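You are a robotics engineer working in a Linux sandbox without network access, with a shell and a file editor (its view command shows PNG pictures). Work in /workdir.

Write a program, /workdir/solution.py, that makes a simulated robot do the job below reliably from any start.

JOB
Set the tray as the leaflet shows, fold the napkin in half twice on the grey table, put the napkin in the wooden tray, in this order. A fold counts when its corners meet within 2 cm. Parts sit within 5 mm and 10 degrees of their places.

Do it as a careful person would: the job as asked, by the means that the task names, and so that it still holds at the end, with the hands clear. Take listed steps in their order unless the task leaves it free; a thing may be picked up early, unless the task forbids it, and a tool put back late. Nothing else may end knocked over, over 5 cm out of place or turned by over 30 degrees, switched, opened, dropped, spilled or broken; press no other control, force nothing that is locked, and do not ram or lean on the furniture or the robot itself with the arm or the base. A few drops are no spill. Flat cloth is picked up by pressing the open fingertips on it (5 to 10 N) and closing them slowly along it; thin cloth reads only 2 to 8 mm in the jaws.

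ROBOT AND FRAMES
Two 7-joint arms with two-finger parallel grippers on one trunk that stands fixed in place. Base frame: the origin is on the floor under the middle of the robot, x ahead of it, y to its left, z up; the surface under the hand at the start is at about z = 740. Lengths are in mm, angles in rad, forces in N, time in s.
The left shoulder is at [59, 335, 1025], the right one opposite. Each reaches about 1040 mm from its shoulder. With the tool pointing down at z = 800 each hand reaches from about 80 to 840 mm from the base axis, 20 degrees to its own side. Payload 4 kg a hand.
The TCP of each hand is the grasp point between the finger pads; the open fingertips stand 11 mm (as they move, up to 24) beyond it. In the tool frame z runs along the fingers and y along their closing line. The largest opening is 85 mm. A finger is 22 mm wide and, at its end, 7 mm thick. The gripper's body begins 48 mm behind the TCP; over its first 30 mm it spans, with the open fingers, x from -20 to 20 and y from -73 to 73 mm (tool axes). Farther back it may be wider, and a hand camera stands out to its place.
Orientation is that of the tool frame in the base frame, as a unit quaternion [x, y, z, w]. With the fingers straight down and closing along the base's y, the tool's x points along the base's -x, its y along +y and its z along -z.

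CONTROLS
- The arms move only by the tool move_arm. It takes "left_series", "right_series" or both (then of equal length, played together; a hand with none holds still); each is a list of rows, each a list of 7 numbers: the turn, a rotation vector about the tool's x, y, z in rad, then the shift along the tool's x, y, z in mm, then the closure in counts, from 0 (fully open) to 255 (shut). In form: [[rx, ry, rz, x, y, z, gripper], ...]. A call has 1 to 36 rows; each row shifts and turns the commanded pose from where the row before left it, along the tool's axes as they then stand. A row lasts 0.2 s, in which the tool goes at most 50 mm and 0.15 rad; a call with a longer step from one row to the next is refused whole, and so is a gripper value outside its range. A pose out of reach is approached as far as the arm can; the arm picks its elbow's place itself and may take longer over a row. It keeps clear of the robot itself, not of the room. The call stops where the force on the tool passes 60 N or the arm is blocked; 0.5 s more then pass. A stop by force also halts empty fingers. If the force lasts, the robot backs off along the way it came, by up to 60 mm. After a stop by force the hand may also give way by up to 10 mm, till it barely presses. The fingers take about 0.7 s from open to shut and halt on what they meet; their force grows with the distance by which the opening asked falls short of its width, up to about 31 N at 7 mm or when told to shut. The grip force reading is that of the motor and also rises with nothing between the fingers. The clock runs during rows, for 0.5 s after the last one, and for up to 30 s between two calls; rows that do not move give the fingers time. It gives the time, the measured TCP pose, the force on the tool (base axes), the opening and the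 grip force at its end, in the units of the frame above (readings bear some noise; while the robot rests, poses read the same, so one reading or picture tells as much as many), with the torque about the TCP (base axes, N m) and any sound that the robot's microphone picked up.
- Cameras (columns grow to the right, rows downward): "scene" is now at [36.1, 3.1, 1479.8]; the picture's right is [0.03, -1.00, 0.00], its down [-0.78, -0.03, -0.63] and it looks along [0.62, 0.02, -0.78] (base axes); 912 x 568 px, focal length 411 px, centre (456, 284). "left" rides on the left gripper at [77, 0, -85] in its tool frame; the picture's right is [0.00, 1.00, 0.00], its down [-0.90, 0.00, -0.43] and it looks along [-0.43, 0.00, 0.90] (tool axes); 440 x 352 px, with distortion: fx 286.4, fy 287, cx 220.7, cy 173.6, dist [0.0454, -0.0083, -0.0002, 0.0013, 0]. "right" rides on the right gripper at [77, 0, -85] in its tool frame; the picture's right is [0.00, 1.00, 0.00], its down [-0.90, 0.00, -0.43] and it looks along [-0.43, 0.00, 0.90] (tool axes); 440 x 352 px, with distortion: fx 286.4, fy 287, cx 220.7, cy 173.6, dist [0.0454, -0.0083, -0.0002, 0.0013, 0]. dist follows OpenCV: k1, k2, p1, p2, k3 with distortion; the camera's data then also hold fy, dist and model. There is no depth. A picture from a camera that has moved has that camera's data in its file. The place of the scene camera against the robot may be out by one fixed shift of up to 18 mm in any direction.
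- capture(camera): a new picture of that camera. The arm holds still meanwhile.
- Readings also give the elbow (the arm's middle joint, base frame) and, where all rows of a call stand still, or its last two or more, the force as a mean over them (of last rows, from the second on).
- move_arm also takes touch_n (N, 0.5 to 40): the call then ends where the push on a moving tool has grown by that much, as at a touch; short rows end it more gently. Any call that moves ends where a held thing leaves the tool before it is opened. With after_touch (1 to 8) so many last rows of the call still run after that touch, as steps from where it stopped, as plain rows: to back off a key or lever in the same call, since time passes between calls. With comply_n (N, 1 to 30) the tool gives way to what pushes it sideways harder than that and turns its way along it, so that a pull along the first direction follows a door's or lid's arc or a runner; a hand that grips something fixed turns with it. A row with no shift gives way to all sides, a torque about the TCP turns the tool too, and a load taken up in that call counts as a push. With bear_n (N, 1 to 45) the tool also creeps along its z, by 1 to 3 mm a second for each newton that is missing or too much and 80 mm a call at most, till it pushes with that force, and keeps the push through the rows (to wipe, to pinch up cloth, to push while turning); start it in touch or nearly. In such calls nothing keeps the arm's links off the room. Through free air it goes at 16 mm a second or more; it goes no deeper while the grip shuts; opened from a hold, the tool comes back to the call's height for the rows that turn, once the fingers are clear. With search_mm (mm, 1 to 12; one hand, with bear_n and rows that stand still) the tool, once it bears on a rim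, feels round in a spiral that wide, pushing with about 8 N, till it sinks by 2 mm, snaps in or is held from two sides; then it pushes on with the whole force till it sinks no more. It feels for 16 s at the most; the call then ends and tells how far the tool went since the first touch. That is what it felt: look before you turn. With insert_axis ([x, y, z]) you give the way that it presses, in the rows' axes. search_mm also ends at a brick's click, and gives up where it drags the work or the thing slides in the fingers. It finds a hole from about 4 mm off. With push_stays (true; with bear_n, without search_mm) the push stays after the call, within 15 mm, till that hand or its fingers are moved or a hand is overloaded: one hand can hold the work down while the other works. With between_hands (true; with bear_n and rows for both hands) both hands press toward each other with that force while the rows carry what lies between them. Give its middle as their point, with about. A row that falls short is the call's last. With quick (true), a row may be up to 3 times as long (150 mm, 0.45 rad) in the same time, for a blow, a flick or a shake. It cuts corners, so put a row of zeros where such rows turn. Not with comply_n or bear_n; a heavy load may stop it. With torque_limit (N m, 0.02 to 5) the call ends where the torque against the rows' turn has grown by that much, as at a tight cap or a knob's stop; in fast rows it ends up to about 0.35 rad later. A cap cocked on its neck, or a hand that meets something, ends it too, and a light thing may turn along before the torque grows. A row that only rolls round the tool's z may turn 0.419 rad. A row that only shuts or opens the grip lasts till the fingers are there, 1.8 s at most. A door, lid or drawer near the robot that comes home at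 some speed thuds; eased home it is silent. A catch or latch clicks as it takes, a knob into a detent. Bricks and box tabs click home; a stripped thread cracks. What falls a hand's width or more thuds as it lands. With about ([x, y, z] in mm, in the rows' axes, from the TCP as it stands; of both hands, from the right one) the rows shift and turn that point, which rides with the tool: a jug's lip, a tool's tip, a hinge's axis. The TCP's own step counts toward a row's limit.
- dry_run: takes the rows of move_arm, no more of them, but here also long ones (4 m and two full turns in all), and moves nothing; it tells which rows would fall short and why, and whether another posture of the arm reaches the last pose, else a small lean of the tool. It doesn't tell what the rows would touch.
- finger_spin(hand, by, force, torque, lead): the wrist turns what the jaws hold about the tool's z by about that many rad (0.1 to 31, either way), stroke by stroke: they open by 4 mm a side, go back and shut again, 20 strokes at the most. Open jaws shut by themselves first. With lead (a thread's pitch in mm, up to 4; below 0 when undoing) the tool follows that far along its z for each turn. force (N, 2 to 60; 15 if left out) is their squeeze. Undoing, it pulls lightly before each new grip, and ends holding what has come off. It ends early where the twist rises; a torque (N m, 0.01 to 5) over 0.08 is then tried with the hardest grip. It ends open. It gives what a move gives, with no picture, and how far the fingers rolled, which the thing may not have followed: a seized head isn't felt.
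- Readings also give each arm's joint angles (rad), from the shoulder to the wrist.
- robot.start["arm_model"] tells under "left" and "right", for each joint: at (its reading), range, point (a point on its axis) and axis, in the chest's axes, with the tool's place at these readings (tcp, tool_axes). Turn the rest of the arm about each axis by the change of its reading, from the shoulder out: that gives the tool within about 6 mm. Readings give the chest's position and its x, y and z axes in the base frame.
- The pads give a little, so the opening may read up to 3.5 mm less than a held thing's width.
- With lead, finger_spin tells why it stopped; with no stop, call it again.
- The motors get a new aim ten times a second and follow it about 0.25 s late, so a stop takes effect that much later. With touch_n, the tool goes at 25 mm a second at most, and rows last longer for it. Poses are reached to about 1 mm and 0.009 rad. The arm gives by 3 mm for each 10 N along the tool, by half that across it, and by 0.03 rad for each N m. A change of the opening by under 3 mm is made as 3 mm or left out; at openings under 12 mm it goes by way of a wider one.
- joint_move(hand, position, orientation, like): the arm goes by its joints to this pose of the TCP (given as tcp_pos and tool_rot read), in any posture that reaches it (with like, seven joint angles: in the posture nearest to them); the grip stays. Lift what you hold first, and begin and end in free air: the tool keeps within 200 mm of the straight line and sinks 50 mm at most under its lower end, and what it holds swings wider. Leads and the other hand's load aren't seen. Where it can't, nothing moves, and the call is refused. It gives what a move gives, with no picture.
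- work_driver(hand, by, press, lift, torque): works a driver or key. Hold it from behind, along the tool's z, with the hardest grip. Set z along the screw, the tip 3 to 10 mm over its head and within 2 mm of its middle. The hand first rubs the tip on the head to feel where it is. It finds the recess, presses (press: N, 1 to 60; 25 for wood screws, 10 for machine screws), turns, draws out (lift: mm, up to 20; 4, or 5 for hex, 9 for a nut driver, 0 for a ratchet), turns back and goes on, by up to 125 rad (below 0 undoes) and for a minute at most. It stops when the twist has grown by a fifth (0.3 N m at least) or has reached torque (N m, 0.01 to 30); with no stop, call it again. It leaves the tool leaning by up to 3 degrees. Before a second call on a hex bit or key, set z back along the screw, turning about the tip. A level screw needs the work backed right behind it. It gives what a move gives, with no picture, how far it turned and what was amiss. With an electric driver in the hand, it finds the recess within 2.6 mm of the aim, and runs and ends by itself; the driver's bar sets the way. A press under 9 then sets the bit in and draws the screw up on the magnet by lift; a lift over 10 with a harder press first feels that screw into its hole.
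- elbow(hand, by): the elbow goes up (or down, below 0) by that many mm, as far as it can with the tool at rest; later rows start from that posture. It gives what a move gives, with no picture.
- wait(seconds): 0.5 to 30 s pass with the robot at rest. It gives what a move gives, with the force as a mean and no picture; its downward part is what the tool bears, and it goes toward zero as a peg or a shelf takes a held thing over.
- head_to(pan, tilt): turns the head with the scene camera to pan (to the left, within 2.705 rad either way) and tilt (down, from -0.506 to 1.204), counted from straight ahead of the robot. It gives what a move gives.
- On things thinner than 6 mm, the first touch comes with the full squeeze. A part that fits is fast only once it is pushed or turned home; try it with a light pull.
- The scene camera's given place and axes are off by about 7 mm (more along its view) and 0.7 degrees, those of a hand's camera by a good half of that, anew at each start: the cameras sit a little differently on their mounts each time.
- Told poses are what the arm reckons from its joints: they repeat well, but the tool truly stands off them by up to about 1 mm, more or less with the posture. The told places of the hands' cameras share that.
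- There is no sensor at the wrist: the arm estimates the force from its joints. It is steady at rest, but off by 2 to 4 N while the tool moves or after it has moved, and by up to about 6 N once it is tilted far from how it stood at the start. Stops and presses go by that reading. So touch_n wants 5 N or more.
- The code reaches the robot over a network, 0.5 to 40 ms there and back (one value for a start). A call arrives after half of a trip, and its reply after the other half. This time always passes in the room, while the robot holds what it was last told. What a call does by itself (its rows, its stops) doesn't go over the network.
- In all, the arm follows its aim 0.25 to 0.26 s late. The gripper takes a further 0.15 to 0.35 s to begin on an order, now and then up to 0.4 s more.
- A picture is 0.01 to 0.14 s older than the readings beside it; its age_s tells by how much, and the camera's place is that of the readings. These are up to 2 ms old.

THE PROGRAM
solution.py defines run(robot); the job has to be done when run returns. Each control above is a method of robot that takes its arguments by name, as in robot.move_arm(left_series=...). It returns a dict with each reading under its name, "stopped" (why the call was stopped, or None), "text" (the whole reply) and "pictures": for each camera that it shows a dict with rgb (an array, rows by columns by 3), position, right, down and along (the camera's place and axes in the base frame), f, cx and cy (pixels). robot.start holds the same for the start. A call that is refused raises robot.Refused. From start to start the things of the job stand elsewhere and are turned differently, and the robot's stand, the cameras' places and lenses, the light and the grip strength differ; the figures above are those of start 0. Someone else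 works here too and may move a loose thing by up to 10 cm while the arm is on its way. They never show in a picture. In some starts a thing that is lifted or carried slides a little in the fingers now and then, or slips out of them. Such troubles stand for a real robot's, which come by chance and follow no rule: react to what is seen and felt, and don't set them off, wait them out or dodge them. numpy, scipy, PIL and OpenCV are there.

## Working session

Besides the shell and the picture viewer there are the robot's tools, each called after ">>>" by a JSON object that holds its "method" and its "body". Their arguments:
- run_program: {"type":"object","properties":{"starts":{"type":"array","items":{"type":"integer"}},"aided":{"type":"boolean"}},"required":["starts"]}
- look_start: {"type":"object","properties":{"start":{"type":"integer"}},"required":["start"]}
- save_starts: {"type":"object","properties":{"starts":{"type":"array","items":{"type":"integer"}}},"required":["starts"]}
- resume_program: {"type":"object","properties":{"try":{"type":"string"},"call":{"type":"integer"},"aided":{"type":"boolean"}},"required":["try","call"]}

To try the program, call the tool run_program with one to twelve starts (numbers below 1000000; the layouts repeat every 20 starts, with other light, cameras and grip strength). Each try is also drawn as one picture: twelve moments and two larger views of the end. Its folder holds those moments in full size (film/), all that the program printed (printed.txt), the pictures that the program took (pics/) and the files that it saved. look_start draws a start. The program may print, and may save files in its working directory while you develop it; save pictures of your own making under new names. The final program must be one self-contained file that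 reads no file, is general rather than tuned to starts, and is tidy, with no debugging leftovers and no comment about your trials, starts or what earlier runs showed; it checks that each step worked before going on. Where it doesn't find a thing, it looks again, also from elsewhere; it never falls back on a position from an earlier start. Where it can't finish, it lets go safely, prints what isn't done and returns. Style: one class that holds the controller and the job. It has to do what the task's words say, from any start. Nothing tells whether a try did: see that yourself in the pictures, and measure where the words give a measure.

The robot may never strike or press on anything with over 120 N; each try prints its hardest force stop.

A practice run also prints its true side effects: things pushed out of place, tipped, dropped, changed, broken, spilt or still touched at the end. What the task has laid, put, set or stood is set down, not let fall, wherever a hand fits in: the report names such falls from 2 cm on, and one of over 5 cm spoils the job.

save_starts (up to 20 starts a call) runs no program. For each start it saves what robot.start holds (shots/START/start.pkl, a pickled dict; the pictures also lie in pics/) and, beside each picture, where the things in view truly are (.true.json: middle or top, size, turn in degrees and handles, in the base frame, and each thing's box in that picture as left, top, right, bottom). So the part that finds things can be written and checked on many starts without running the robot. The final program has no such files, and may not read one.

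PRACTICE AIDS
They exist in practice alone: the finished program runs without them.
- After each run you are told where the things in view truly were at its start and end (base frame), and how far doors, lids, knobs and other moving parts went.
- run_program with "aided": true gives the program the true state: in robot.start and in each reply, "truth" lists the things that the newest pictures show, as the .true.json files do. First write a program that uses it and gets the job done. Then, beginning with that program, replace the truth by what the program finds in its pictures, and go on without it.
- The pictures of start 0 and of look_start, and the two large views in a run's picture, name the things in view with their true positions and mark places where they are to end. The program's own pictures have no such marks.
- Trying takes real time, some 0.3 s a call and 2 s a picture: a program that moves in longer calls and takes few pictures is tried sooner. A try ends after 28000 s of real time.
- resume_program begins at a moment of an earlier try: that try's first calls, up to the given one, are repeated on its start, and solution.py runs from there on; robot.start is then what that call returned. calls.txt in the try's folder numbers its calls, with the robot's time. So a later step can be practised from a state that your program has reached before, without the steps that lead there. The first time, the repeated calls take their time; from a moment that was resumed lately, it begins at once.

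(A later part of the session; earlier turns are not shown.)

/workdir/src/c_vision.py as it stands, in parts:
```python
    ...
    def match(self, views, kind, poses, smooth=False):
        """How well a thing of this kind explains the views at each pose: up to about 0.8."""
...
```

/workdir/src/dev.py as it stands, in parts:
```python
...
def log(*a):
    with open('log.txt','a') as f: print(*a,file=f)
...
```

>>> {"method": "run_program", "body": {"starts": [413,253,273,262,260,256,266,265,254,229,230,224], "aided": true}}

```text
start 413: the program ran to its end; ended at 360 s after 160 calls; force stops 0; side effects: none; picture: runs/075_start413/film.png
truly, at the start (base frame, mm): breakfast tray middle [659.0, -137.0, 751.0], turned -92.0 degrees; egg cup middle [403.0, -153.0, 758.0], turned 93.0 degrees; boiled egg middle [409.0, 40.0, 772.0], turned 85.0 degrees; egg cup middle [490.0, -140.0, 758.0], turned 89.0 degrees; boiled egg middle [403.0, -33.0, 772.0], turned 85.0 degrees; egg spoon middle [460.0, -214.0, 748.0], turned -100.0 degrees; egg spoon middle [458.0, -293.0, 748.0], turned -97.0 degrees; salt pot middle [453.0, -369.0, 768.0], turned -73.0 degrees; pepper pot middle [386.0, -405.0, 768.0], turned -19.0 degrees; mustard pot middle [603.0, -385.0, 757.0], turned -42.0 degrees; mustard lid middle [401.0, 203.0, 754.0], turned -108.0 degrees; napkin middle [605.0, 246.0, 740.0], its own corners [[455.0, 410.0, 741.0], [442.0, 108.0, 741.0], [745.0, 89.0, 741.0], [758.0, 391.0, 741.0]], 100% lying open; grey table top [697.0, 34.0, 740.0], turned 90.0 degrees; wooden tray top [661.0, -57.0, 748.0], turned -92.0 degrees; pulp holder middle [406.0, 3.0, 749.0], turned 85.0 degrees
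truly, at the end (base frame, mm): breakfast tray middle [659.0, -137.0, 751.0], turned -92.0 degrees; boiled egg middle [661.0, -198.0, 780.0], turned 38.0 degrees; boiled egg middle [403.0, -33.0, 772.0], turned 85.0 degrees; mustard lid middle [658.0, -272.0, 772.0], turned -165.0 degrees; napkin middle [658.0, -52.0, 751.0], its own corners [[593.0, 25.0, 751.0], [591.0, 24.0, 751.0], [594.0, 20.0, 750.0], [596.0, 20.0, 749.0]], 27% lying open; grey table top [697.0, 34.0, 740.0], turned 90.0 degrees; wooden tray top [661.0, -57.0, 748.0], turned -92.0 degrees

start 253: the program ran to its end; ended at 315 s after 132 calls; force stops 0; side effects: none; picture: runs/075_start253/film.png
truly, at the start (base frame, mm): breakfast tray middle [659.0, -137.0, 751.0], turned -92.0 degrees; egg cup middle [403.0, -153.0, 758.0], turned 93.0 degrees; boiled egg middle [409.0, 40.0, 772.0], turned 85.0 degrees; egg cup middle [490.0, -140.0, 758.0], turned 89.0 degrees; boiled egg middle [403.0, -33.0, 772.0], turned 85.0 degrees; egg spoon middle [460.0, -214.0, 748.0], turned -100.0 degrees; egg spoon middle [458.0, -293.0, 748.0], turned -97.0 degrees; salt pot middle [453.0, -369.0, 768.0], turned -73.0 degrees; pepper pot middle [386.0, -405.0, 768.0], turned -19.0 degrees; mustard pot middle [603.0, -385.0, 757.0], turned -42.0 degrees; mustard lid middle [401.0, 203.0, 754.0], turned -108.0 degrees; napkin middle [605.0, 246.0, 740.0], its own corners [[455.0, 410.0, 741.0], [442.0, 108.0, 741.0], [745.0, 89.0, 741.0], [758.0, 391.0, 741.0]], 100% lying open; grey table top [697.0, 34.0, 740.0], turned 90.0 degrees; wooden tray top [661.0, -57.0, 748.0], turned -92.0 degrees; pulp holder middle [406.0, 3.0, 749.0], turned 85.0 degrees
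truly, at the end (base frame, mm): breakfast tray middle [659.0, -137.0, 751.0], turned -92.0 degrees; boiled egg middle [660.0, -199.0, 780.0], turned 39.0 degrees; boiled egg middle [403.0, -33.0, 772.0], turned 85.0 degrees; mustard lid middle [655.0, -272.0, 772.0], turned -166.0 degrees; napkin middle [657.0, -56.0, 752.0], its own corners [[594.0, 21.0, 751.0], [592.0, 19.0, 750.0], [591.0, 22.0, 749.0], [595.0, 24.0, 749.0]], 27% lying open; wooden tray top [661.0, -57.0, 748.0], turned -92.0 degrees

start 273: the program ran to its end; ended at 373 s after 160 calls; force stops 0; side effects: none; picture: runs/075_start273/film.png
truly, at the start (base frame, mm): breakfast tray middle [659.0, -137.0, 751.0], turned -92.0 degrees; egg cup middle [403.0, -153.0, 758.0], turned 93.0 degrees; boiled egg middle [409.0, 40.0, 772.0], turned 85.0 degrees; egg cup middle [490.0, -140.0, 758.0], turned 89.0 degrees; boiled egg middle [403.0, -33.0, 772.0], turned 85.0 degrees; egg spoon middle [460.0, -214.0, 748.0], turned -100.0 degrees; egg spoon middle [458.0, -293.0, 748.0], turned -97.0 degrees; salt pot middle [453.0, -369.0, 768.0], turned -73.0 degrees; pepper pot middle [386.0, -405.0, 768.0], turned -19.0 degrees; mustard pot middle [603.0, -385.0, 757.0], turned -42.0 degrees; mustard lid middle [401.0, 203.0, 754.0], turned -108.0 degrees; napkin middle [605.0, 246.0, 740.0], its own corners [[455.0, 410.0, 741.0], [442.0, 108.0, 741.0], [745.0, 89.0, 741.0], [758.0, 391.0, 741.0]], 100% lying open; grey table top [697.0, 34.0, 740.0], turned 90.0 degrees; wooden tray top [661.0, -57.0, 748.0], turned -92.0 degrees; pulp holder middle [406.0, 3.0, 749.0], turned 85.0 degrees
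truly, at the end (base frame, mm): breakfast tray middle [659.0, -137.0, 751.0], turned -92.0 degrees; boiled egg middle [662.0, -200.0, 780.0], turned 38.0 degrees; boiled egg middle [403.0, -33.0, 772.0], turned 85.0 degrees; mustard lid middle [658.0, -272.0, 772.0], turned -165.0 degrees; napkin middle [655.0, -54.0, 752.0], its own corners [[592.0, 23.0, 750.0], [595.0, 24.0, 750.0], [594.0, 25.0, 749.0], [601.0, 26.0, 749.0]], 27% lying open; grey table top [697.0, 34.0, 740.0], turned 90.0 degrees; wooden tray top [661.0, -57.0, 748.0], turned -92.0 degrees

start 262: the program ran to its end; ended at 336 s after 137 calls; force stops 0; side effects: none; picture: runs/075_start262/film.png
truly, at the start (base frame, mm): breakfast tray middle [723.0, -246.0, 751.0], turned 87.0 degrees; egg cup middle [459.0, -159.0, 758.0], turned 90.0 degrees; boiled egg middle [490.0, -4.0, 772.0], turned 68.0 degrees; egg cup middle [531.0, -153.0, 758.0], turned 90.0 degrees; boiled egg middle [662.0, 8.0, 768.0], turned 123.0 degrees; egg spoon middle [497.0, -217.0, 748.0], turned -89.0 degrees; egg spoon middle [479.0, -279.0, 748.0], turned -95.0 degrees; salt pot middle [550.0, -377.0, 768.0], turned 169.0 degrees; pepper pot middle [434.0, -357.0, 768.0], turned 46.0 degrees; mustard pot middle [491.0, -345.0, 757.0], turned 95.0 degrees; mustard lid middle [473.0, 147.0, 754.0], turned 60.0 degrees; napkin middle [712.0, 258.0, 740.0], its own corners [[587.0, 441.0, 741.0], [533.0, 143.0, 741.0], [830.0, 83.0, 741.0], [885.0, 381.0, 741.0]], 100% lying open; grey table top [747.0, 34.0, 740.0], turned 90.0 degrees; wooden tray top [719.0, -326.0, 748.0], turned 87.0 degrees; pulp holder middle [476.0, -38.0, 749.0], turned 68.0 degrees
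truly, at the end (base frame, mm): breakfast tray middle [723.0, -246.0, 751.0], turned 87.0 degrees; egg cup middle [459.0, -159.0, 758.0], turned 90.0 degrees; boiled egg middle [798.0, -185.0, 780.0], turned 31.0 degrees; egg cup middle [531.0, -153.0, 758.0], turned 90.0 degrees; boiled egg middle [725.0, -183.0, 780.0], turned 93.0 degrees; mustard lid middle [731.0, -110.0, 772.0], turned 12.0 degrees; napkin middle [715.0, -320.0, 751.0], its own corners [[653.0, -243.0, 751.0], [655.0, -244.0, 750.0], [654.0, -239.0, 749.0], [658.0, -239.0, 749.0]], 27% lying open; grey table top [747.0, 34.0, 740.0], turned 90.0 degrees

start 260: the program ran to its end; ended at 319 s after 132 calls; force stops 0; side effects: none; picture: runs/075_start260/film.png
truly, at the start (base frame, mm): breakfast tray middle [717.0, -252.0, 751.0], turned 100.0 degrees; egg cup middle [463.0, -141.0, 758.0], turned 90.0 degrees; boiled egg middle [499.0, 12.0, 772.0], turned 90.0 degrees; egg cup middle [531.0, -154.0, 758.0], turned 90.0 degrees; boiled egg middle [499.0, -62.0, 772.0], turned 90.0 degrees; egg spoon middle [493.0, -227.0, 748.0], turned -84.0 degrees; egg spoon middle [472.0, -289.0, 748.0], turned 102.0 degrees; salt pot middle [469.0, -373.0, 768.0], turned -24.0 degrees; pepper pot middle [415.0, -359.0, 768.0], turned 13.0 degrees; mustard pot middle [536.0, -371.0, 757.0], turned -4.0 degrees; mustard lid middle [480.0, 159.0, 754.0], turned 70.0 degrees; napkin middle [710.0, 268.0, 740.0], its own corners [[528.0, 395.0, 741.0], [582.0, 97.0, 741.0], [882.0, 146.0, 741.0], [828.0, 443.0, 741.0]], 100% lying open; grey table top [747.0, 34.0, 740.0], turned 90.0 degrees; wooden tray top [731.0, -331.0, 748.0], turned 100.0 degrees; pulp holder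 middle [499.0, -25.0, 749.0], turned 90.0 degrees
truly, at the end (base frame, mm): breakfast tray middle [717.0, -252.0, 751.0], turned 100.0 degrees; egg cup middle [463.0, -141.0, 758.0], turned 90.0 degrees; boiled egg middle [778.0, -179.0, 780.0], turned 52.0 degrees; egg cup middle [531.0, -154.0, 758.0], turned 90.0 degrees; boiled egg middle [499.0, -62.0, 772.0], turned 90.0 degrees; egg spoon middle [493.0, -227.0, 748.0], turned -84.0 degrees; mustard lid middle [693.0, -121.0, 772.0], turned 17.0 degrees; napkin middle [727.0, -327.0, 752.0], its own corners [[650.0, -266.0, 751.0], [652.0, -268.0, 750.0], [647.0, -260.0, 749.0], [651.0, -259.0, 749.0]], 27% lying open; grey table top [747.0, 34.0, 740.0], turned 90.0 degrees

start 256: the program ran to its end; ended at 343 s after 148 calls; force stops 0; side effects: none; picture: runs/075_start256/film.png
truly, at the start (base frame, mm): breakfast tray middle [698.0, -54.0, 751.0], turned -91.0 degrees; egg cup middle [444.0, -41.0, 758.0], turned 100.0 degrees; boiled egg middle [459.0, 116.0, 772.0], turned 84.0 degrees; egg cup middle [537.0, -56.0, 758.0], turned 96.0 degrees; boiled egg middle [451.0, 43.0, 772.0], turned 84.0 degrees; egg spoon middle [468.0, -117.0, 748.0], turned -97.0 degrees; egg spoon middle [495.0, -165.0, 748.0], turned -88.0 degrees; salt pot middle [444.0, -211.0, 768.0], turned -84.0 degrees; pepper pot middle [501.0, -278.0, 768.0], turned 13.0 degrees; mustard pot middle [599.0, -297.0, 757.0], turned -131.0 degrees; mustard lid middle [449.0, 274.0, 754.0], turned 3.0 degrees; napkin middle [682.0, 334.0, 740.0], its own corners [[546.0, 509.0, 741.0], [508.0, 209.0, 741.0], [809.0, 166.0, 741.0], [847.0, 466.0, 741.0]], 100% lying open; grey table top [747.0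, 134.0, 740.0], turned 90.0 degrees; wooden tray top [699.0, 26.0, 748.0], turned -91.0 degrees; pulp holder middle [455.0, 79.0, 749.0], turned 84.0 degrees; breakfast leaflet middle [932.0, 9.0, 873.0], turned -89.0 degrees
truly, at the end (base frame, mm): breakfast tray middle [698.0, -54.0, 751.0], turned -91.0 degrees; egg cup middle [444.0, -41.0, 758.0], turned 100.0 degrees; boiled egg middle [699.0, -114.0, 780.0], turned 35.0 degrees; egg cup middle [537.0, -56.0, 758.0], turned 96.0 degrees; boiled egg middle [451.0, 43.0, 772.0], turned 84.0 degrees; mustard lid middle [695.0, -189.0, 772.0], turned -53.0 degrees; napkin middle [695.0, 33.0, 751.0], its own corners [[631.0, 111.0, 750.0], [628.0, 115.0, 749.0], [626.0, 100.0, 749.0], [631.0, 100.0, 749.0]], 27% lying open; grey table top [747.0, 134.0, 740.0], turned 90.0 degrees

start 266: the program ran to its end; ended at 376 s after 169 calls; force stops 0; side effects: none; picture: runs/075_start266/film.png
truly, at the start (base frame, mm): breakfast tray middle [580.0, -93.0, 751.0], turned 93.0 degrees; egg cup middle [398.0, -15.0, 758.0], turned 114.0 degrees; boiled egg middle [313.0, 108.0, 772.0], turned 85.0 degrees; egg cup middle [374.0, -98.0, 758.0], turned 99.0 degrees; boiled egg middle [306.0, 34.0, 772.0], turned 85.0 degrees; egg spoon middle [320.0, -165.0, 748.0], turned -84.0 degrees; egg spoon middle [323.0, -381.0, 748.0], turned 171.0 degrees; salt pot middle [334.0, -277.0, 768.0], turned -170.0 degrees; pepper pot middle [419.0, -210.0, 768.0], turned -90.0 degrees; mustard pot middle [393.0, -312.0, 757.0], turned 60.0 degrees; mustard lid middle [308.0, 180.0, 754.0], turned -77.0 degrees; napkin middle [512.0, 347.0, 740.0], its own corners [[354.0, 503.0, 741.0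], [357.0, 200.0, 741.0], [660.0, 198.0, 741.0], [657.0, 500.0, 741.0]], 100% lying open; grey table top [597.0, 84.0, 740.0], turned 90.0 degrees; wooden tray top [584.0, -173.0, 748.0], turned 93.0 degrees; pulp holder middle [309.0, 71.0, 749.0], turned 85.0 degrees; breakfast leaflet middle [827.0, -97.0, 873.0], turned -92.0 degrees
truly, at the end (base frame, mm): breakfast tray middle [580.0, -93.0, 751.0], turned 93.0 degrees; egg cup middle [398.0, -15.0, 758.0], turned 114.0 degrees; napkin middle [579.0, -168.0, 751.0], its own corners [[509.0, -98.0, 751.0], [511.0, -101.0, 750.0], [510.0, -92.0, 749.0], [514.0, -90.0, 749.0]], 28% lying open; grey table top [597.0, 84.0, 740.0], turned 90.0 degrees

start 265: the program ran to its end; ended at 387 s after 165 calls; force stops 0; side effects: none; picture: runs/075_start265/film.png
truly, at the start (base frame, mm): breakfast tray middle [644.0, -90.0, 751.0], turned 87.0 degrees; egg cup middle [410.0, -52.0, 758.0], turned 84.0 degrees; boiled egg middle [449.0, 97.0, 772.0], turned 69.0 degrees; egg cup middle [481.0, -53.0, 758.0], turned 90.0 degrees; boiled egg middle [412.0, 276.0, 768.0], turned -155.0 degrees; egg spoon middle [445.0, -116.0, 748.0], turned -92.0 degrees; egg spoon middle [436.0, -166.0, 748.0], turned -96.0 degrees; salt pot middle [449.0, -222.0, 768.0], turned 5.0 degrees; pepper pot middle [387.0, -270.0, 768.0], turned -178.0 degrees; mustard pot middle [452.0, -294.0, 757.0], turned -106.0 degrees; mustard lid middle [411.0, 201.0, 754.0], turned -10.0 degrees; napkin middle [635.0, 379.0, 740.0], its own corners [[460.0, 516.0, 741.0], [497.0, 216.0, 741.0], [799.0, 247.0, 741.0], [763.0, 547.0, 741.0]], 100% lying open; grey table top [697.0, 134.0, 740.0], turned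 90.0 degrees; wooden tray top [640.0, -170.0, 748.0], turned 87.0 degrees; pulp holder middle [436.0, 63.0, 749.0], turned 69.0 degrees
truly, at the end (base frame, mm): breakfast tray middle [644.0, -90.0, 751.0], turned 87.0 degrees; egg cup middle [410.0, -52.0, 758.0], turned 84.0 degrees; boiled egg middle [719.0, -31.0, 780.0], turned 21.0 degrees; egg cup middle [481.0, -53.0, 758.0], turned 90.0 degrees; boiled egg middle [646.0, -29.0, 780.0], turned 144.0 degrees; egg spoon middle [445.0, -116.0, 748.0], turned -92.0 degrees; mustard lid middle [653.0, 45.0, 772.0], turned -68.0 degrees; napkin middle [640.0, -160.0, 752.0], its own corners [[571.0, -87.0, 750.0], [569.0, -90.0, 750.0], [579.0, -83.0, 749.0], [583.0, -83.0, 749.0]], 27% lying open; grey table top [697.0, 134.0, 740.0], turned 90.0 degrees; wooden tray top [640.0, -170.0, 748.0], turned 87.0 degrees

start 254: the program ran to its end; ended at 346 s after 144 calls; force stops 0; side effects: none; picture: runs/075_start254/film.png
truly, at the start (base frame, mm): breakfast tray middle [710.0, -150.0, 751.0], turned -94.0 degrees; egg cup middle [421.0, -44.0, 758.0], turned 157.0 degrees; boiled egg middle [520.0, 32.0, 772.0], turned 84.0 degrees; egg cup middle [506.0, -146.0, 758.0], turned 106.0 degrees; boiled egg middle [513.0, -42.0, 772.0], turned 84.0 degrees; egg spoon middle [471.0, -210.0, 748.0], turned -97.0 degrees; egg spoon middle [495.0, -264.0, 748.0], turned -88.0 degrees; salt pot middle [434.0, -386.0, 768.0], turned 130.0 degrees; pepper pot middle [460.0, -316.0, 768.0], turned 122.0 degrees; mustard pot middle [520.0, -330.0, 757.0], turned 90.0 degrees; mustard lid middle [477.0, 215.0, 754.0], turned -40.0 degrees; napkin middle [686.0, 256.0, 740.0],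 its own corners [[531.0, 415.0, 741.0], [528.0, 113.0, 741.0], [832.0, 104.0, 741.0], [834.0, 406.0, 741.0]], 100% lying open; grey table top [747.0, 34.0, 740.0], turned 90.0 degrees; wooden tray top [716.0, -71.0, 748.0], turned -94.0 degrees; pulp holder middle [517.0, -5.0, 749.0], turned 84.0 degrees
truly, at the end (base frame, mm): breakfast tray middle [710.0, -150.0, 751.0], turned -94.0 degrees; egg cup middle [421.0, -44.0, 758.0], turned 157.0 degrees; boiled egg middle [708.0, -211.0, 780.0], turned 45.0 degrees; boiled egg middle [513.0, -42.0, 772.0], turned 84.0 degrees; mustard lid middle [701.0, -284.0, 772.0], turned -101.0 degrees; napkin middle [714.0, -68.0, 751.0], its own corners [[656.0, 13.0, 750.0], [655.0, 11.0, 750.0], [650.0, 10.0, 749.0], [653.0, 11.0, 749.0]], 27% lying open; grey table top [747.0, 34.0, 740.0], turned 90.0 degrees; wooden tray top [716.0, -71.0, 748.0], turned -94.0 degrees

start 229: the program ran to its end; ended at 313 s after 132 calls; force stops 0; side effects: none; picture: runs/075_start229/film.png
truly, at the start (base frame, mm): breakfast tray middle [732.0, -154.0, 751.0], turned -92.0 degrees; egg cup middle [449.0, -113.0, 758.0], turned -99.0 degrees; boiled egg middle [538.0, 18.0, 772.0], turned 93.0 degrees; egg cup middle [558.0, -134.0, 758.0], turned 99.0 degrees; boiled egg middle [543.0, -56.0, 772.0], turned 93.0 degrees; egg spoon middle [519.0, -205.0, 748.0], turned -99.0 degrees; egg spoon middle [494.0, -260.0, 748.0], turned -90.0 degrees; salt pot middle [466.0, -349.0, 768.0], turned -73.0 degrees; pepper pot middle [473.0, -405.0, 768.0], turned -174.0 degrees; mustard pot middle [570.0, -339.0, 757.0], turned -60.0 degrees; mustard lid middle [474.0, 97.0, 754.0], turned -102.0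 degrees; napkin middle [697.0, 264.0, 740.0], its own corners [[605.0, 465.0, 741.0], [501.0, 181.0, 741.0], [784.0, 71.0, 741.0], [888.0, 355.0, 741.0]], 100% lying open; grey table top [747.0, 34.0, 740.0], turned 90.0 degrees; wooden tray top [735.0, -74.0, 748.0], turned -92.0 degrees; pulp holder middle [540.0, -19.0, 749.0], turned 93.0 degrees
truly, at the end (base frame, mm): breakfast tray middle [732.0, -154.0, 751.0], turned -92.0 degrees; egg cup middle [449.0, -113.0, 758.0], turned -99.0 degrees; boiled egg middle [732.0, -216.0, 780.0], turned 58.0 degrees; egg cup middle [558.0, -134.0, 758.0], turned 99.0 degrees; boiled egg middle [543.0, -56.0, 772.0], turned 93.0 degrees; egg spoon middle [519.0, -205.0, 748.0], turned -99.0 degrees; mustard lid middle [728.0, -287.0, 772.0], turned -148.0 degrees; napkin middle [730.0, -68.0, 751.0], its own corners [[663.0, 9.0, 750.0], [667.0, 8.0, 750.0], [669.0, 9.0, 749.0], [675.0, 11.0, 749.0]], 27% lying open; grey table top [747.0, 34.0, 740.0], turned 90.0 degrees

start 230: the program ran to its end; ended at 345 s after 143 calls; force stops 0; side effects: none; picture: runs/075_start230/film.png
truly, at the start (base frame, mm): breakfast tray middle [565.0, -252.0, 751.0], turned -87.0 degrees; egg cup middle [305.0, -129.0, 758.0], turned 85.0 degrees; boiled egg middle [323.0, 38.0, 772.0], turned 117.0 degrees; egg cup middle [389.0, -147.0, 758.0], turned 82.0 degrees; boiled egg middle [357.0, -28.0, 772.0], turned 117.0 degrees; egg spoon middle [323.0, -211.0, 748.0], turned -97.0 degrees; egg spoon middle [324.0, -263.0, 748.0], turned -89.0 degrees; salt pot middle [266.0, -346.0, 768.0], turned 148.0 degrees; pepper pot middle [339.0, -336.0, 768.0], turned -153.0 degrees; mustard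 pot middle [394.0, -398.0, 757.0], turned 138.0 degrees; mustard lid middle [491.0, 25.0, 754.0], turned -176.0 degrees; napkin middle [532.0, 280.0, 740.0], its own corners [[361.0, 422.0, 741.0], [390.0, 121.0, 741.0], [693.0, 144.0, 741.0], [664.0, 445.0, 741.0]], 100% lying open; grey table top [597.0, 34.0, 740.0], turned 90.0 degrees; wooden tray top [561.0, -172.0, 748.0], turned -87.0 degrees; pulp holder middle [340.0, 5.0, 749.0], turned 117.0 degrees; breakfast leaflet middle [830.0, -83.0, 873.0], turned -91.0 degrees
truly, at the end (base frame, mm): breakfast tray middle [565.0, -252.0, 751.0], turned -87.0 degrees; mustard lid middle [575.0, -387.0, 772.0], turned 142.0 degrees; napkin middle [557.0, -176.0, 752.0], its own corners [[483.0, -95.0, 749.0], [485.0, -97.0, 749.0], [501.0, -101.0, 749.0], [505.0, -100.0, 749.0]], 26% lying open; grey table top [597.0, 34.0, 740.0], turned 90.0 degrees

start 224: the program ran to its end; ended at 353 s after 143 calls; force stops 0; side effects: none; picture: runs/075_start224/film.png
truly, at the start (base frame, mm): breakfast tray middle [572.0, -165.0, 751.0], turned -84.0 degrees; egg cup middle [310.0, -127.0, 758.0], turned 23.0 degrees; boiled egg middle [369.0, 46.0, 772.0], turned 89.0 degrees; egg cup middle [399.0, -145.0, 758.0], turned 91.0 degrees; boiled egg middle [289.0, 62.0, 768.0], turned -154.0 degrees; egg spoon middle [369.0, -223.0, 748.0], turned -90.0 degrees; egg spoon middle [355.0, -280.0, 748.0], turned -89.0 degrees; salt pot middle [351.0, -337.0, 768.0], turned 45.0 degrees; pepper pot middle [273.0, -414.0, 768.0], turned 68.0 degrees; mustard pot middle [371.0, -397.0, 757.0], turned 17.0 degrees; mustard lid middle [305.0, 192.0, 754.0], turned 4.0 degrees; napkin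 middle [570.0, 256.0, 740.0], its own corners [[405.0, 405.0, 741.0], [421.0, 103.0, 741.0], [725.0, 113.0, 741.0], [709.0, 415.0, 741.0]], 100% lying open; grey table top [597.0, 34.0, 740.0], turned 90.0 degrees; wooden tray top [564.0, -86.0, 748.0], turned -84.0 degrees; breakfast leaflet middle [828.0, -180.0, 873.0], turned -91.0 degrees; pulp holder middle [368.0, 9.0, 749.0], turned 89.0 degrees
truly, at the end (base frame, mm): breakfast tray middle [572.0, -165.0, 751.0], turned -84.0 degrees; boiled egg middle [582.0, -228.0, 780.0], turned 38.0 degrees; napkin middle [557.0, -88.0, 752.0], its own corners [[486.0, -16.0, 751.0], [488.0, -19.0, 750.0], [484.0, -17.0, 749.0], [488.0, -16.0, 749.0]], 27% lying open; grey table top [597.0, 34.0, 740.0], turned 90.0 degrees; wooden tray top [564.0, -86.0, 748.0], turned -84.0 degrees
```

```bash
cd /workdir && python3 tools/cz.py 075; grep -H -E "SHORT|stopped|False|NOT|CRASH|refused" runs/075*/log.txt | cut -c1-200; for d in runs/075*; do echo $d $(grep -oE " m[0-9]+,[0-9]+" $d/log.txt | tr -d '\n') EYmax $(grep ^EY $d/log.txt | sed 's/.*[a-z_] \[\([0-9-]*\), \([0-9-]*\),.*/\2/' | sort -n | tail -1); done; cat runs/075_start230/log.txt | cut -c1-200
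```

```text
075 224 M 8 a  3,  5 c  6 | M 9 a  2,  5 c  8 | M 5 a  1, -1 c 15
075 229 M21 a 13,  5 c -1 | M 9 a -3,  2 c  2 | M12 a -7, -2 c  5
075 230 M17 a-13,  4 c -2 | M22 a-18,  5 c -2 | M23 a-19,  4 c -2
075 253 M 7 a  4,  4 c  8 | M 6 a  2,  4 c 10 | M 6 a  0, -3 c 14
075 254 M12 a  9,  7 c  8 | M11 a  7,  7 c 11 | M 7 a  4,  2 c 14
075 256 M23 a -1, 16 c 32 | M22 a -1, 16 c 32 | M15 a  1, 13 c -2
075 260 M17 a 11, -1 c  9 | M10 a  3, -2 c 14 | M 9 a  1, -8 c 22
075 262 M17 a 10,  2 c  6 | M 7 a  1,  0 c  8 | M 7 a -2, -5 c 14
075 265 M16 a  8,  1 c  0 | M14 a-11, -2 c  2 | M16 a-11, -6 c  4
075 266 M17 a 11, -2 c  6 | M 9 a  0, -4 c 11 | M11 a -2, -9 c 18
075 273 M 7 a -1,  1 c  0 | M10 a -3,  3 c  2 | M10 a -4, -3 c  9
075 413 M10 a -2,  6 c -3 | M11 a -5,  5 c -1 | M 7 a -3,  4 c  2
mean [14.4  4.3  3.9  5.7 11.7 -2.1  3.1  8.2 10.6 -3.4 -1.1  9.4] 
sd [5.1 7.2 4.5 9.1 5.1 6.6 5.1 8.8 5.  6.1 5.8 7.8]
[10.96  0.77 -0.98] 2.7
runs/075_start224 m7,7 m6,7 m6,6 EYmax 299
runs/075_start229 m5,6 m6,6 m6,6 EYmax 371
runs/075_start230 m6,8 m5,6 m6,8 EYmax
runs/075_start253 m6,7 m6,7 m7,7 EYmax 275
runs/075_start254 m7,7 m6,7 m6,6 EYmax 367
runs/075_start256 m7,10 m6,9 EYmax 362
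runs/075_start260 m5,7 m5,6 m6,7 EYmax 367
runs/075_start262 m6,7 m5,6 m5,6 EYmax 390
runs/075_start265 m7,7 m6,7 m6,7 EYmax 376
runs/075_start266 m6,7 m6,7 m6,7 m6,7 EYmax 401
runs/075_start273 m7,8 m5,6 m6,7 EYmax 275
runs/075_start413 m7,7 m6,6 m6,6 EYmax 403
  [6] MOVED boiled egg [[323.0, 38.0, 772.0], [357.0, -28.0, 772.0]] -> [323.  38. 872.] tcp [319.  33. 883.]
  [7] MOVED boiled egg [[323.0, 38.0, 872.0], [357.0, -28.0, 772.0]] -> [ 572. -314.  780.] tcp [ 564. -313.  889.]
  [12] MOVED mustard lid [[491.0, 25.0, 754.0]] -> [493.  25. 853.] tcp [486.  19. 876.]
  [13] MOVED mustard lid [[493.0, 25.0, 853.0]] -> [ 575. -387.  772.] tcp [ 564. -387.  897.]
[15] napkin front 252.0
N p5 f0 [278 284] 0.07 [303 305 301 302] 
N p6 f0 [278 241] 0.10 [303 303 301 302] 
N pinch True 1.9 2.9
N p8 f1 [188 213] -0.00 [307 308 147 150]  m6,8
N pinch True 4.0
N p9 f1 [176 218] 0.03 [308 286 139 150]  m5,6
N p10 f1 [133 233] 0.02 [306 293 142 150]  m6,8
N clamp True 1.9 [  5 -32   2 -28]
N unclamp 1.9 [ 0.  -0.1 -0. ]
N p13 f2 [218 236] -0.04 [149 152 161 151]  M17 AB12,-4
N p14 f2 [ 39 222] 0.07 [148 156 157 149]  M19 AB-2,-15
N p15 f2 [ 50 222] -0.04 [150 152 159 155]  M22 AB-5,-18
N clamp True 4.0 [ 11 -39   9 -36   9 -18   4 -13]
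N unclamp 3.2 [-1.6 -0.8  2.4]
N p17 f2 [ 305 -173] -0.04 [153 151 149 157]  M22 AB-19,4
real 935 clock 335.0 calls 138
```

```bash
cd /workdir && grep "^N" runs/075_start256/log.txt | cut -c1-150; cat tools/mo.py; python3 - <<'EOF'
import cv2,numpy as np,re
rows=[]
for d,ks in (('075_start230',(12,13,14,15)),('075_start256',None)):
    if ks is None:
        L=[int(m[1]) for l in open('/workdir/runs/%s/log.txt'%d) if (m:=re.match(r'N p(\d+).* M\d',l))]; ks=(L[0]-3,L[0]-1,L[0],L[1])
    im=[cv2.imread('/workdir/runs/%s/p%03d.png'%(d,k)) for k in ks]
    im=[cv2.resize(i[:260,60:400],None,fx=1.4,fy=1.4,interpolation=cv2.INTER_CUBIC) for i in im]
    for i,k in zip(im,ks): cv2.putText(i,'%s p%d'%(d[9:],k),(3,14),0,.5,(0,255,255))
    rows+= [np.hstack(im[:2]),np.hstack(im[2:])]
cv2.imwrite('/workdir/view/a.png',np.vstack(rows))
EOF
```

```text
N p5 f0 [276 336] -0.15 [303 303 300 300] 
N p6 f0 [173 319] 0.11 [303 304 301 299] 
N pinch True 2.0 2.8
N p8 f1 [154 278] -0.03 [309 306 146 150]  m7,10
N pinch True 3.2
N p9 f1 [136 284] -0.03 [308 298 132 149]  m6,9
N clamp True 2.0 [  2 -29  -7 -33]
N unclamp 1.5 [ 0.5  0.3 -0.3]
N p14++ f2 [226 298] -0.58 [153 146 158 165]  M22 AB-8,-14
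N p15 f2 [ 47 282] 0.01 [165 155 156 147]  M23 AB-16,-2
N p16 f2 [ 43 278] 0.02 [164 153 153 148]  M22 AB-16,-2
N clamp True 2.8 [ 11 -37  15 -37  -3 -34  -7 -26]
N unclamp 2.8 [0.1 0.8 0.4]
N p18 f2 [295  36] -0.00 [150 150 157 154]  M15 AB1,13
import sys,cv2,numpy as np,glob
# mo.py cols 'run_start/name[:x0,y0,x1,y1]'...
cols=int(sys.argv[1]); ims=[]; W,H=(440,352) if cols<5 else (330,264) if cols<8 else (200,160)
for g in sys.argv[2:]:
    g,*c=g.split(':')
    for f in sorted(glob.glob('/workdir/runs/'+g+'.png')):
        i=cv2.imread(f)
        if c: x0,y0,x1,y1=map(int,c[0].split(',')); i=i[y0:y1,x0:x1]
        elif i.shape[1]>500: i=i[100:460,180:630]
        i=cv2.resize(i,(W,H),interpolation=cv2.INTER_AREA); cv2.putText(i,f.split('start')[-1][:-4],(3,14),0,0.45,(0,255,255),1); ims.append(i)
while len(ims)%cols: ims.append(np.zeros((H,W,3),np.uint8))
cv2.imwrite('/workdir/view/a.png',np.vstack([np.hstack(ims[i:i+cols]) for i in range(0,len(ims),cols)]))
```

View /workdir/view/a.png

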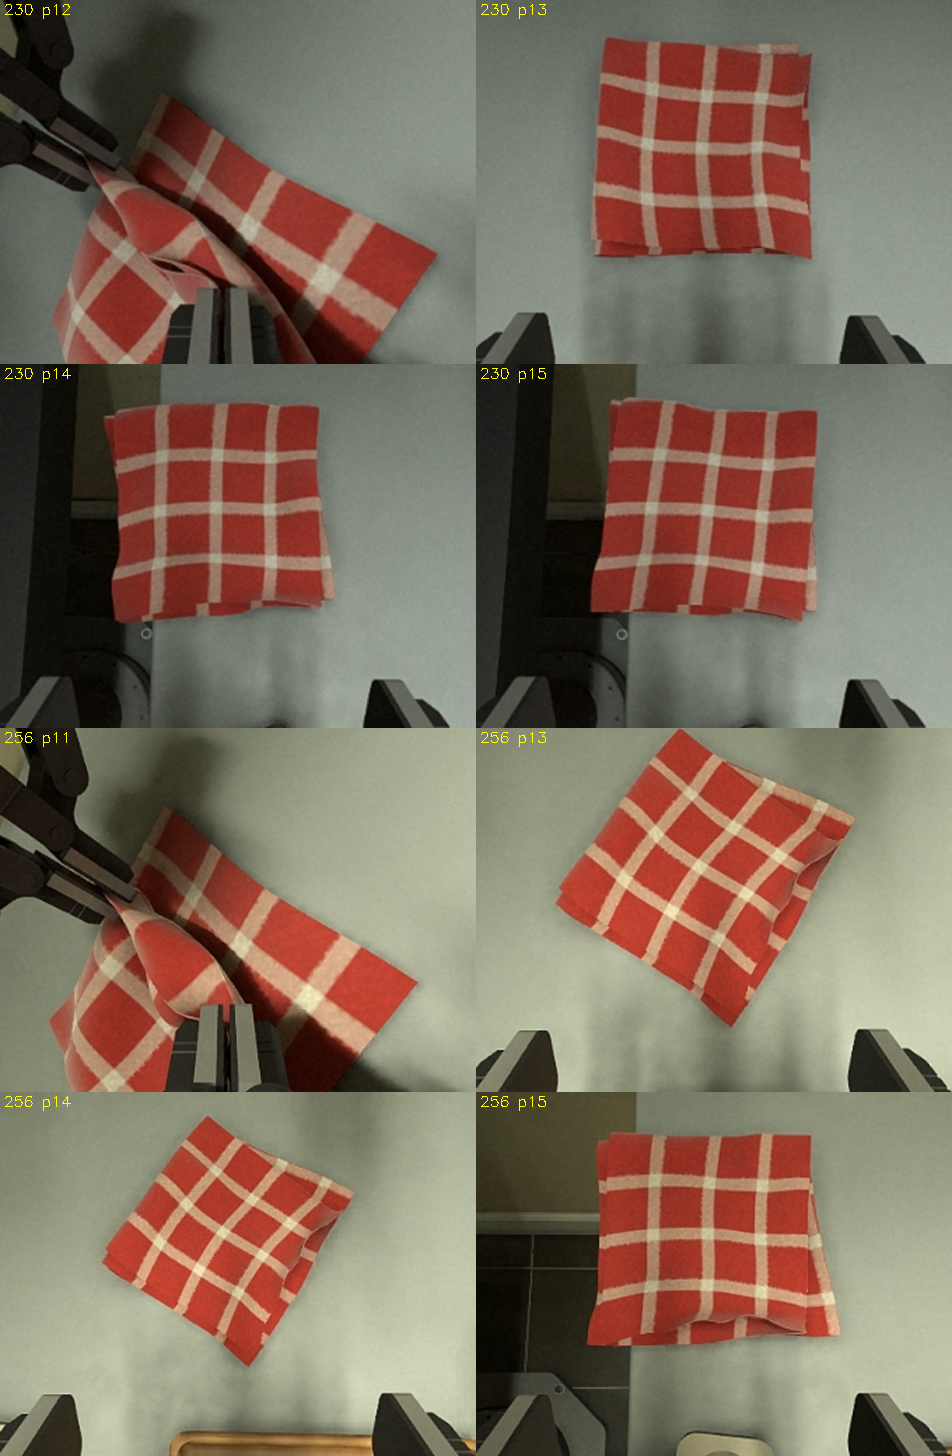

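```bash
cd /workdir && for d in runs/058_* runs/060_* runs/06[12]_* runs/075_*; do [ -f $d/log.txt ] || continue; echo ${d:5} $(grep -E "^N p[0-9].* f1" $d/log.txt | tail -1 | cut -d' ' -f4-) '|' $(grep -m1 "^N clamp" $d/log.txt | cut -c13-) '|' $(grep -m1 "^N unclamp" $d/log.txt | cut -c11-) '|' $(grep -m1 -E "^N p[0-9].* M" $d/log.txt | cut -d' ' -f4-) '|' $(grep -E "^N p[0-9].* M" $d/log.txt | tail -2 | grep -oE "M[0-9]+"); done
```

```text
058_start252 [132 207] 0.02 [306 292 144 150] m6,7 | 2.6 [ 5 -33 1 -30] | 1.9 [ 0.2 -0. -0.2] | [226 217] -0.39 [149 150 161 156] M12 AB-2,-8 | M12 M9
058_start253 | | | |
058_start254 [133 206] 0.02 [304 288 143 150] m5,7 | 2.1 [ 6 -31 1 -31] | 2.1 [ 1.8 -0.6 -2.2] | [217 208] -0.22 [146 151 161 155] M15 AB4,-10 | M17 M19
058_start255 [132 233] 0.03 [307 291 143 150] m6,8 | 2.4 [ 6 -30 2 -26] | 1.9 [ 0.1 -0. -0.1] | [218 241] -0.19 [145 151 167 158] M17 AB-9,4 | M9 M15
058_start256 | | | |
058_start257 [134 210] 0.02 [305 285 144 149] m5,6 | 2.0 [ 5 -32 1 -31] | 2.0 [ 1.8 -0.6 -2.2] | [212 216] -0.14 [148 150 166 152] M16 AB-9,-2 | M8 M7
058_start258 [134 237] 0.02 [305 288 142 150] m6,7 | 2.3 [ 4 -31 1 -29] | 1.9 [ 0.3 0.2 -0.2] | [213 245] -0.20 [154 150 165 152] M6 AB-4,-2 | M6 M4
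058_start259 [134 206] 0.02 [307 289 145 150] m6,7 | 2.0 [ 5 -33 0 -31] | 2.0 [ 1.8 -0.6 -2.2] | [213 215] -0.17 [154 152 166 154] M14 AB-10,-4 | M9 M6
058_start260 [131 207] 0.02 [305 290 143 148] m5,7 | 2.1 [ 7 -32 2 -29] | 2.1 [ 1.8 -0.6 -2.2] | [213 211] -0.05 [142 149 166 152] M8 AB2,-4 | M14 M10
058_start261 [133 206] 0.03 [308 289 144 151] m5,5 | 1.9 [ 3 -31 0 -29] | 1.9 [ 0.2 -0. -0.2] | [214 213] -0.21 [155 148 165 153] M6 AB-4,-2 | M5 M5
058_start262 [133 205] 0.01 [306 292 141 149] m6,7 | 2.0 [ 5 -31 0 -28] | 2.0 [ 1.8 -0.6 -2.2] | [229 217] -0.40 [148 150 160 153] M13 AB2,-8 | M15 M11
058_start263 [133 205] 0.03 [307 288 146 150] m6,6 | 2.1 [ 6 -31 1 -31] | 2.1 [ 0.3 -0. -0.2] | [215 213] -0.18 [153 153 166 152] M14 AB-9,1 | M7 M5
060_start226 [134 270] 0.03 [309 291 140 151] m7,7 | 2.0 [ 1 -32 -1 -29] | 2.0 [-0.1 -0.1 0. ] | [221 277] -0.17 [150 147 165 156] M15 AB-8,-8 | M13 M8
060_start231 [132 209] 0.02 [306 290 144 149] m5,7 | 2.0 [ 4 -32 0 -30] | 2.0 [ 0.2 -0. -0.1] | [210 218] -0.15 [154 154 165 157] M7 AB-2,4 | M6 M12
060_start252 [135 204] 0.02 [307 293 141 151] m5,6 | 1.9 [ 4 -31 -1 -32] | 1.9 [ 0.2 -0. -0.2] | [211 215] -0.27 [156 151 166 151] M11 AB-8,0 | M8 M5
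060_start253 [129 205] 0.04 [306 288 144 149] m7,7 | 2.0 [ 8 -32 2 -30] | 2.0 [ 0.5 0.2 -0.4] | [208 210] -0.02 [141 146 164 152] M15 AB-6,-2 | M12 M12
060_start254 [131 204] 0.03 [307 288 143 150] m6,6 | 2.3 [ 7 -32 3 -29] | 2.1 [ 1.8 -0.6 -2.2] | [218 212] -0.19 [144 151 168 158] M16 AB-8,4 | M10 M15
060_start255 [134 232] 0.02 [308 287 144 150] m6,7 | 1.9 [ 5 -31 0 -32] | 1.9 [ 0.1 -0. -0.1] | [216 239] -0.19 [152 152 166 155] M18 AB-12,2 | M8 M8
060_start256 [132 274] -0.05 [308 296 133 149] m9,14 | 2.0 [ 12 -21 1 -34] | 2.0 [ 0.5 0.3 -0.3] | [265 279] 0.48 [190 153 147 143] M49 AB-44,-8 | M49
060_start257 [130 210] 0.04 [304 288 145 150] m6,6 | 2.0 [ 7 -33 4 -29] | 2.0 [ 1.8 -0.6 -2.2] | [206 217] -0.09 [146 148 167 157] M15 AB-6,2 | M10 M11
060_start258 [133 236] 0.02 [306 292 141 151] m5,6 | 1.9 [ 5 -31 1 -31] | 1.9 [ 0.3 0.1 -0.2] | [215 246] -0.29 [154 152 165 152] M15 AB-10,2 | M9 M8
060_start259 [134 208] 0.02 [307 288 144 150] m6,7 | 2.4 [ 4 -33 0 -30] | 2.0 [ 1.8 -0.6 -2.2] | [215 216] -0.15 [149 150 165 152] M6 AB0,-2 | M5 M8
060_start260 [132 205] 0.02 [307 288 144 149] m5,6 | 2.1 [ 6 -34 1 -31] | 2.1 [ 1.8 -0.6 -2.2] | [214 212] -0.16 [152 153 167 155] M17 AB-10,2 | M7 M10
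060_start262 [133 206] 0.02 [304 289 140 149] m6,7 | 2.0 [ 6 -30 0 -31] | 2.0 [ 1.8 -0.6 -2.2] | [221 206] -0.23 [143 149 160 152] M10 AB-2,-5 | M13 M9
061_start256 [153 258] 0.00 [308 306 146 149] m6,7 | | | |
061_start265 [157 241] 0.00 [307 308 147 150] m5,8 | | | |
061_start266 [185 253] -0.04 [313 306 154 150] m10,19 | | | |
061_start276 [152 263] -0.04 [318 307 156 150] m11,21 | | | |
061_start296 [154 264] -0.03 [314 306 154 149] m10,19 | | | |
061_start316 [159 263] -0.03 [313 304 145 149] m9,17 | | | |
062_start256 [132 267] 0.03 [306 291 142 150] m5,7 | 2.0 [ 4 -33 0 -29] | 2.0 [ 0.5 0.4 -0.3] | [221 271] -0.16 [149 148 164 156] M15 AB-10,-10 | M15 M9
062_start265 [131 250] 0.03 [308 288 144 149] m6,6 | 1.9 [ 7 -31 2 -30] | 1.9 [ 0.2 0.1 -0.2] | [221 256] -0.33 [151 152 167 152] M8 AB1,4 | M8 M11
062_start266 [133 267] 0.03 [308 291 141 150] m5,8 | 2.1 [ 4 -34 0 -29] | 2.1 [-0.1 -0.2 0. ] | [228 272] -0.21 [144 146 166 153] M15 AB-10,-6 | M11 M9
062_start276 [131 267] 0.03 [305 288 142 150] m6,7 | 1.9 [ 8 -31 2 -32] | 1.9 [ 0.5 0.3 -0.4] | [210 275] -0.12 [152 150 167 153] M17 AB-10,0 | M6 M7
062_start285 [134 248] 0.03 [308 289 143 150] m5,8 | 2.4 [ 4 -33 -1 -29] | 1.9 [ 0.3 0.2 -0.2] | [217 257] -0.22 [155 154 164 156] M9 AB-2,4 | M8 M9
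062_start286 [130 265] 0.00 [307 289 146 149] m4,18 | 2.0 [ 6 -30 5 -14] | 2.0 [-0.1 -0.2 0. ] | [210 274] -0.15 [145 150 157 158] M17 AB-13,1 | M18 M17
062_start296 [134 268] 0.02 [306 289 144 150] m6,7 | 2.0 [ 4 -32 0 -29] | 2.0 [ 0.5 0.4 -0.3] | [229 278] -0.42 [155 149 165 153] M7 AB-4,0 | M6 M4
062_start316 [133 271] 0.03 [308 288 145 149] m6,7 | 2.0 [ 4 -32 0 -28] | 2.0 [ 0.5 0.3 -0.3] | [214 279] -0.17 [154 153 164 157] M8 AB0,5 | M7 M12
075_start224 [132 237] 0.01 [309 289 146 151] m6,6 | 2.1 [ 4 -33 0 -30] | 2.1 [ 0. -0.2 -0. ] | [209 249] -0.29 [154 151 165 153] M8 AB-4,-4 | M8 M4
075_start229 [132 224] 0.02 [304 289 142 150] m6,6 | 2.0 [ 7 -32 2 -31] | 2.0 [ 0.7 0.4 -0.4] | [214 229] -0.17 [144 148 167 152] M21 AB-14,-3 | M9 M12
075_start230 [133 233] 0.02 [306 293 142 150] m6,8 | 1.9 [ 5 -32 2 -28] | 1.9 [ 0. -0.1 -0. ] | [218 236] -0.04 [149 152 161 151] M17 AB12,-4 | M22 M22
075_start253 [133 224] 0.02 [307 289 143 150] m7,7 | 2.0 [ 3 -32 0 -30] | 2.0 [ 0.4 0.2 -0.2] | [216 230] -0.15 [155 149 164 153] M7 AB-5,-3 | M6 M5
075_start254 [132 223] 0.01 [306 293 144 151] m6,6 | 2.3 [ 5 -33 2 -30] | 2.1 [ 0.7 0.4 -0.4] | [223 229] -0.26 [155 150 165 154] M12 AB-10,-4 | M10 M6
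075_start256 [136 284] -0.03 [308 298 132 149] m6,9 | 2.0 [ 2 -29 -7 -33] | 1.5 [ 0.5 0.3 -0.3] | [226 298] -0.58 [153 146 158 165] M22 AB-8,-14 | M22 M15
075_start260 [132 222] 0.02 [308 290 146 152] m6,7 | 2.1 [ 5 -32 1 -29] | 2.1 [ 0.8 0.4 -0.4] | [213 231] -0.16 [152 151 167 157] M17 AB-10,2 | M10 M9
075_start262 [132 223] 0.02 [306 287 143 149] m5,6 | 2.0 [ 5 -33 1 -31] | 2.0 [ 0.7 0.4 -0.4] | [210 228] -0.11 [150 151 166 153] M17 AB-10,0 | M6 M6
075_start265 [131 266] 0.04 [307 290 144 150] m6,7 | 1.9 [ 7 -33 3 -29] | 1.9 [ 0.2 0.2 -0.1] | [213 272] -0.05 [143 148 167 156] M15 AB-8,0 | M14 M15
075_start266 [132 288] 0.02 [304 292 141 150] m6,7 | 2.1 [ 5 -32 2 -29] | 2.1 [-0.1 -0.1 0.1] | [214 296] -0.21 [149 150 167 155] M17 AB-10,4 | M9 M11
075_start273 [131 224] 0.04 [307 291 143 150] m6,7 | 2.0 [ 3 -34 -1 -31] | 2.0 [ 0.4 0.1 -0.3] | [229 236] -0.37 [147 148 166 152] M7 AB0,-2 | M9 M9
075_start413 [133 223] 0.03 [307 289 143 150] m6,6 | 2.0 [ 5 -32 0 -29] | 2.0 [ 0.4 0.2 -0.3] | [224 235] -0.37 [150 149 163 152] M10 AB0,-6 | M10 M6
```

```bash
cd /workdir && grep -E "^N p.* f1" runs/06[02]_start256/log.txt runs/062_start286/log.txt runs/075_start266/log.txt | cut -c1-120; python3 tools/mo.py 3 '075_start256/p008' '075_start256/p009' '075_start256/p010' '062_start256/p008' '062_start256/p009' '062_start256/p010' '060_start256/p008' '060_start256/p009' '060_start256/p010'
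```

```text
runs/060_start256/log.txt:N p8 f1 [152 265] -0.04 [312 305 137 149]  m9,9
runs/060_start256/log.txt:N p9 f1 [132 274] -0.05 [308 296 133 149]  m9,14
runs/062_start256/log.txt:N p18 f1 [154 259] -0.00 [307 307 147 150]  m5,8
runs/062_start256/log.txt:N p19 f1 [142 264] 0.04 [309 289 140 150]  m6,7
runs/062_start256/log.txt:N p20 f1 [132 267] 0.03 [306 291 142 150]  m5,7
runs/062_start286/log.txt:N p27 f1 [194 246] -0.01 [307 303 144 148]  m5,8
runs/062_start286/log.txt:N p28 f1 [176 251] 0.03 [307 290 141 148]  m5,17
runs/062_start286/log.txt:N p29 f1 [130 265] 0.00 [307 289 146 149]  m4,18
runs/075_start266/log.txt:N p16 f1 [189 265] -0.00 [307 309 146 150]  m6,7
runs/075_start266/log.txt:N p17 f1 [173 272] 0.03 [307 288 137 151]  m6,7
runs/075_start266/log.txt:N p18 f1 [135 286] 0.03 [308 293 139 151]  m6,7
runs/075_start266/log.txt:N p19 f1 [132 288] 0.02 [304 292 141 150]  m6,7
```

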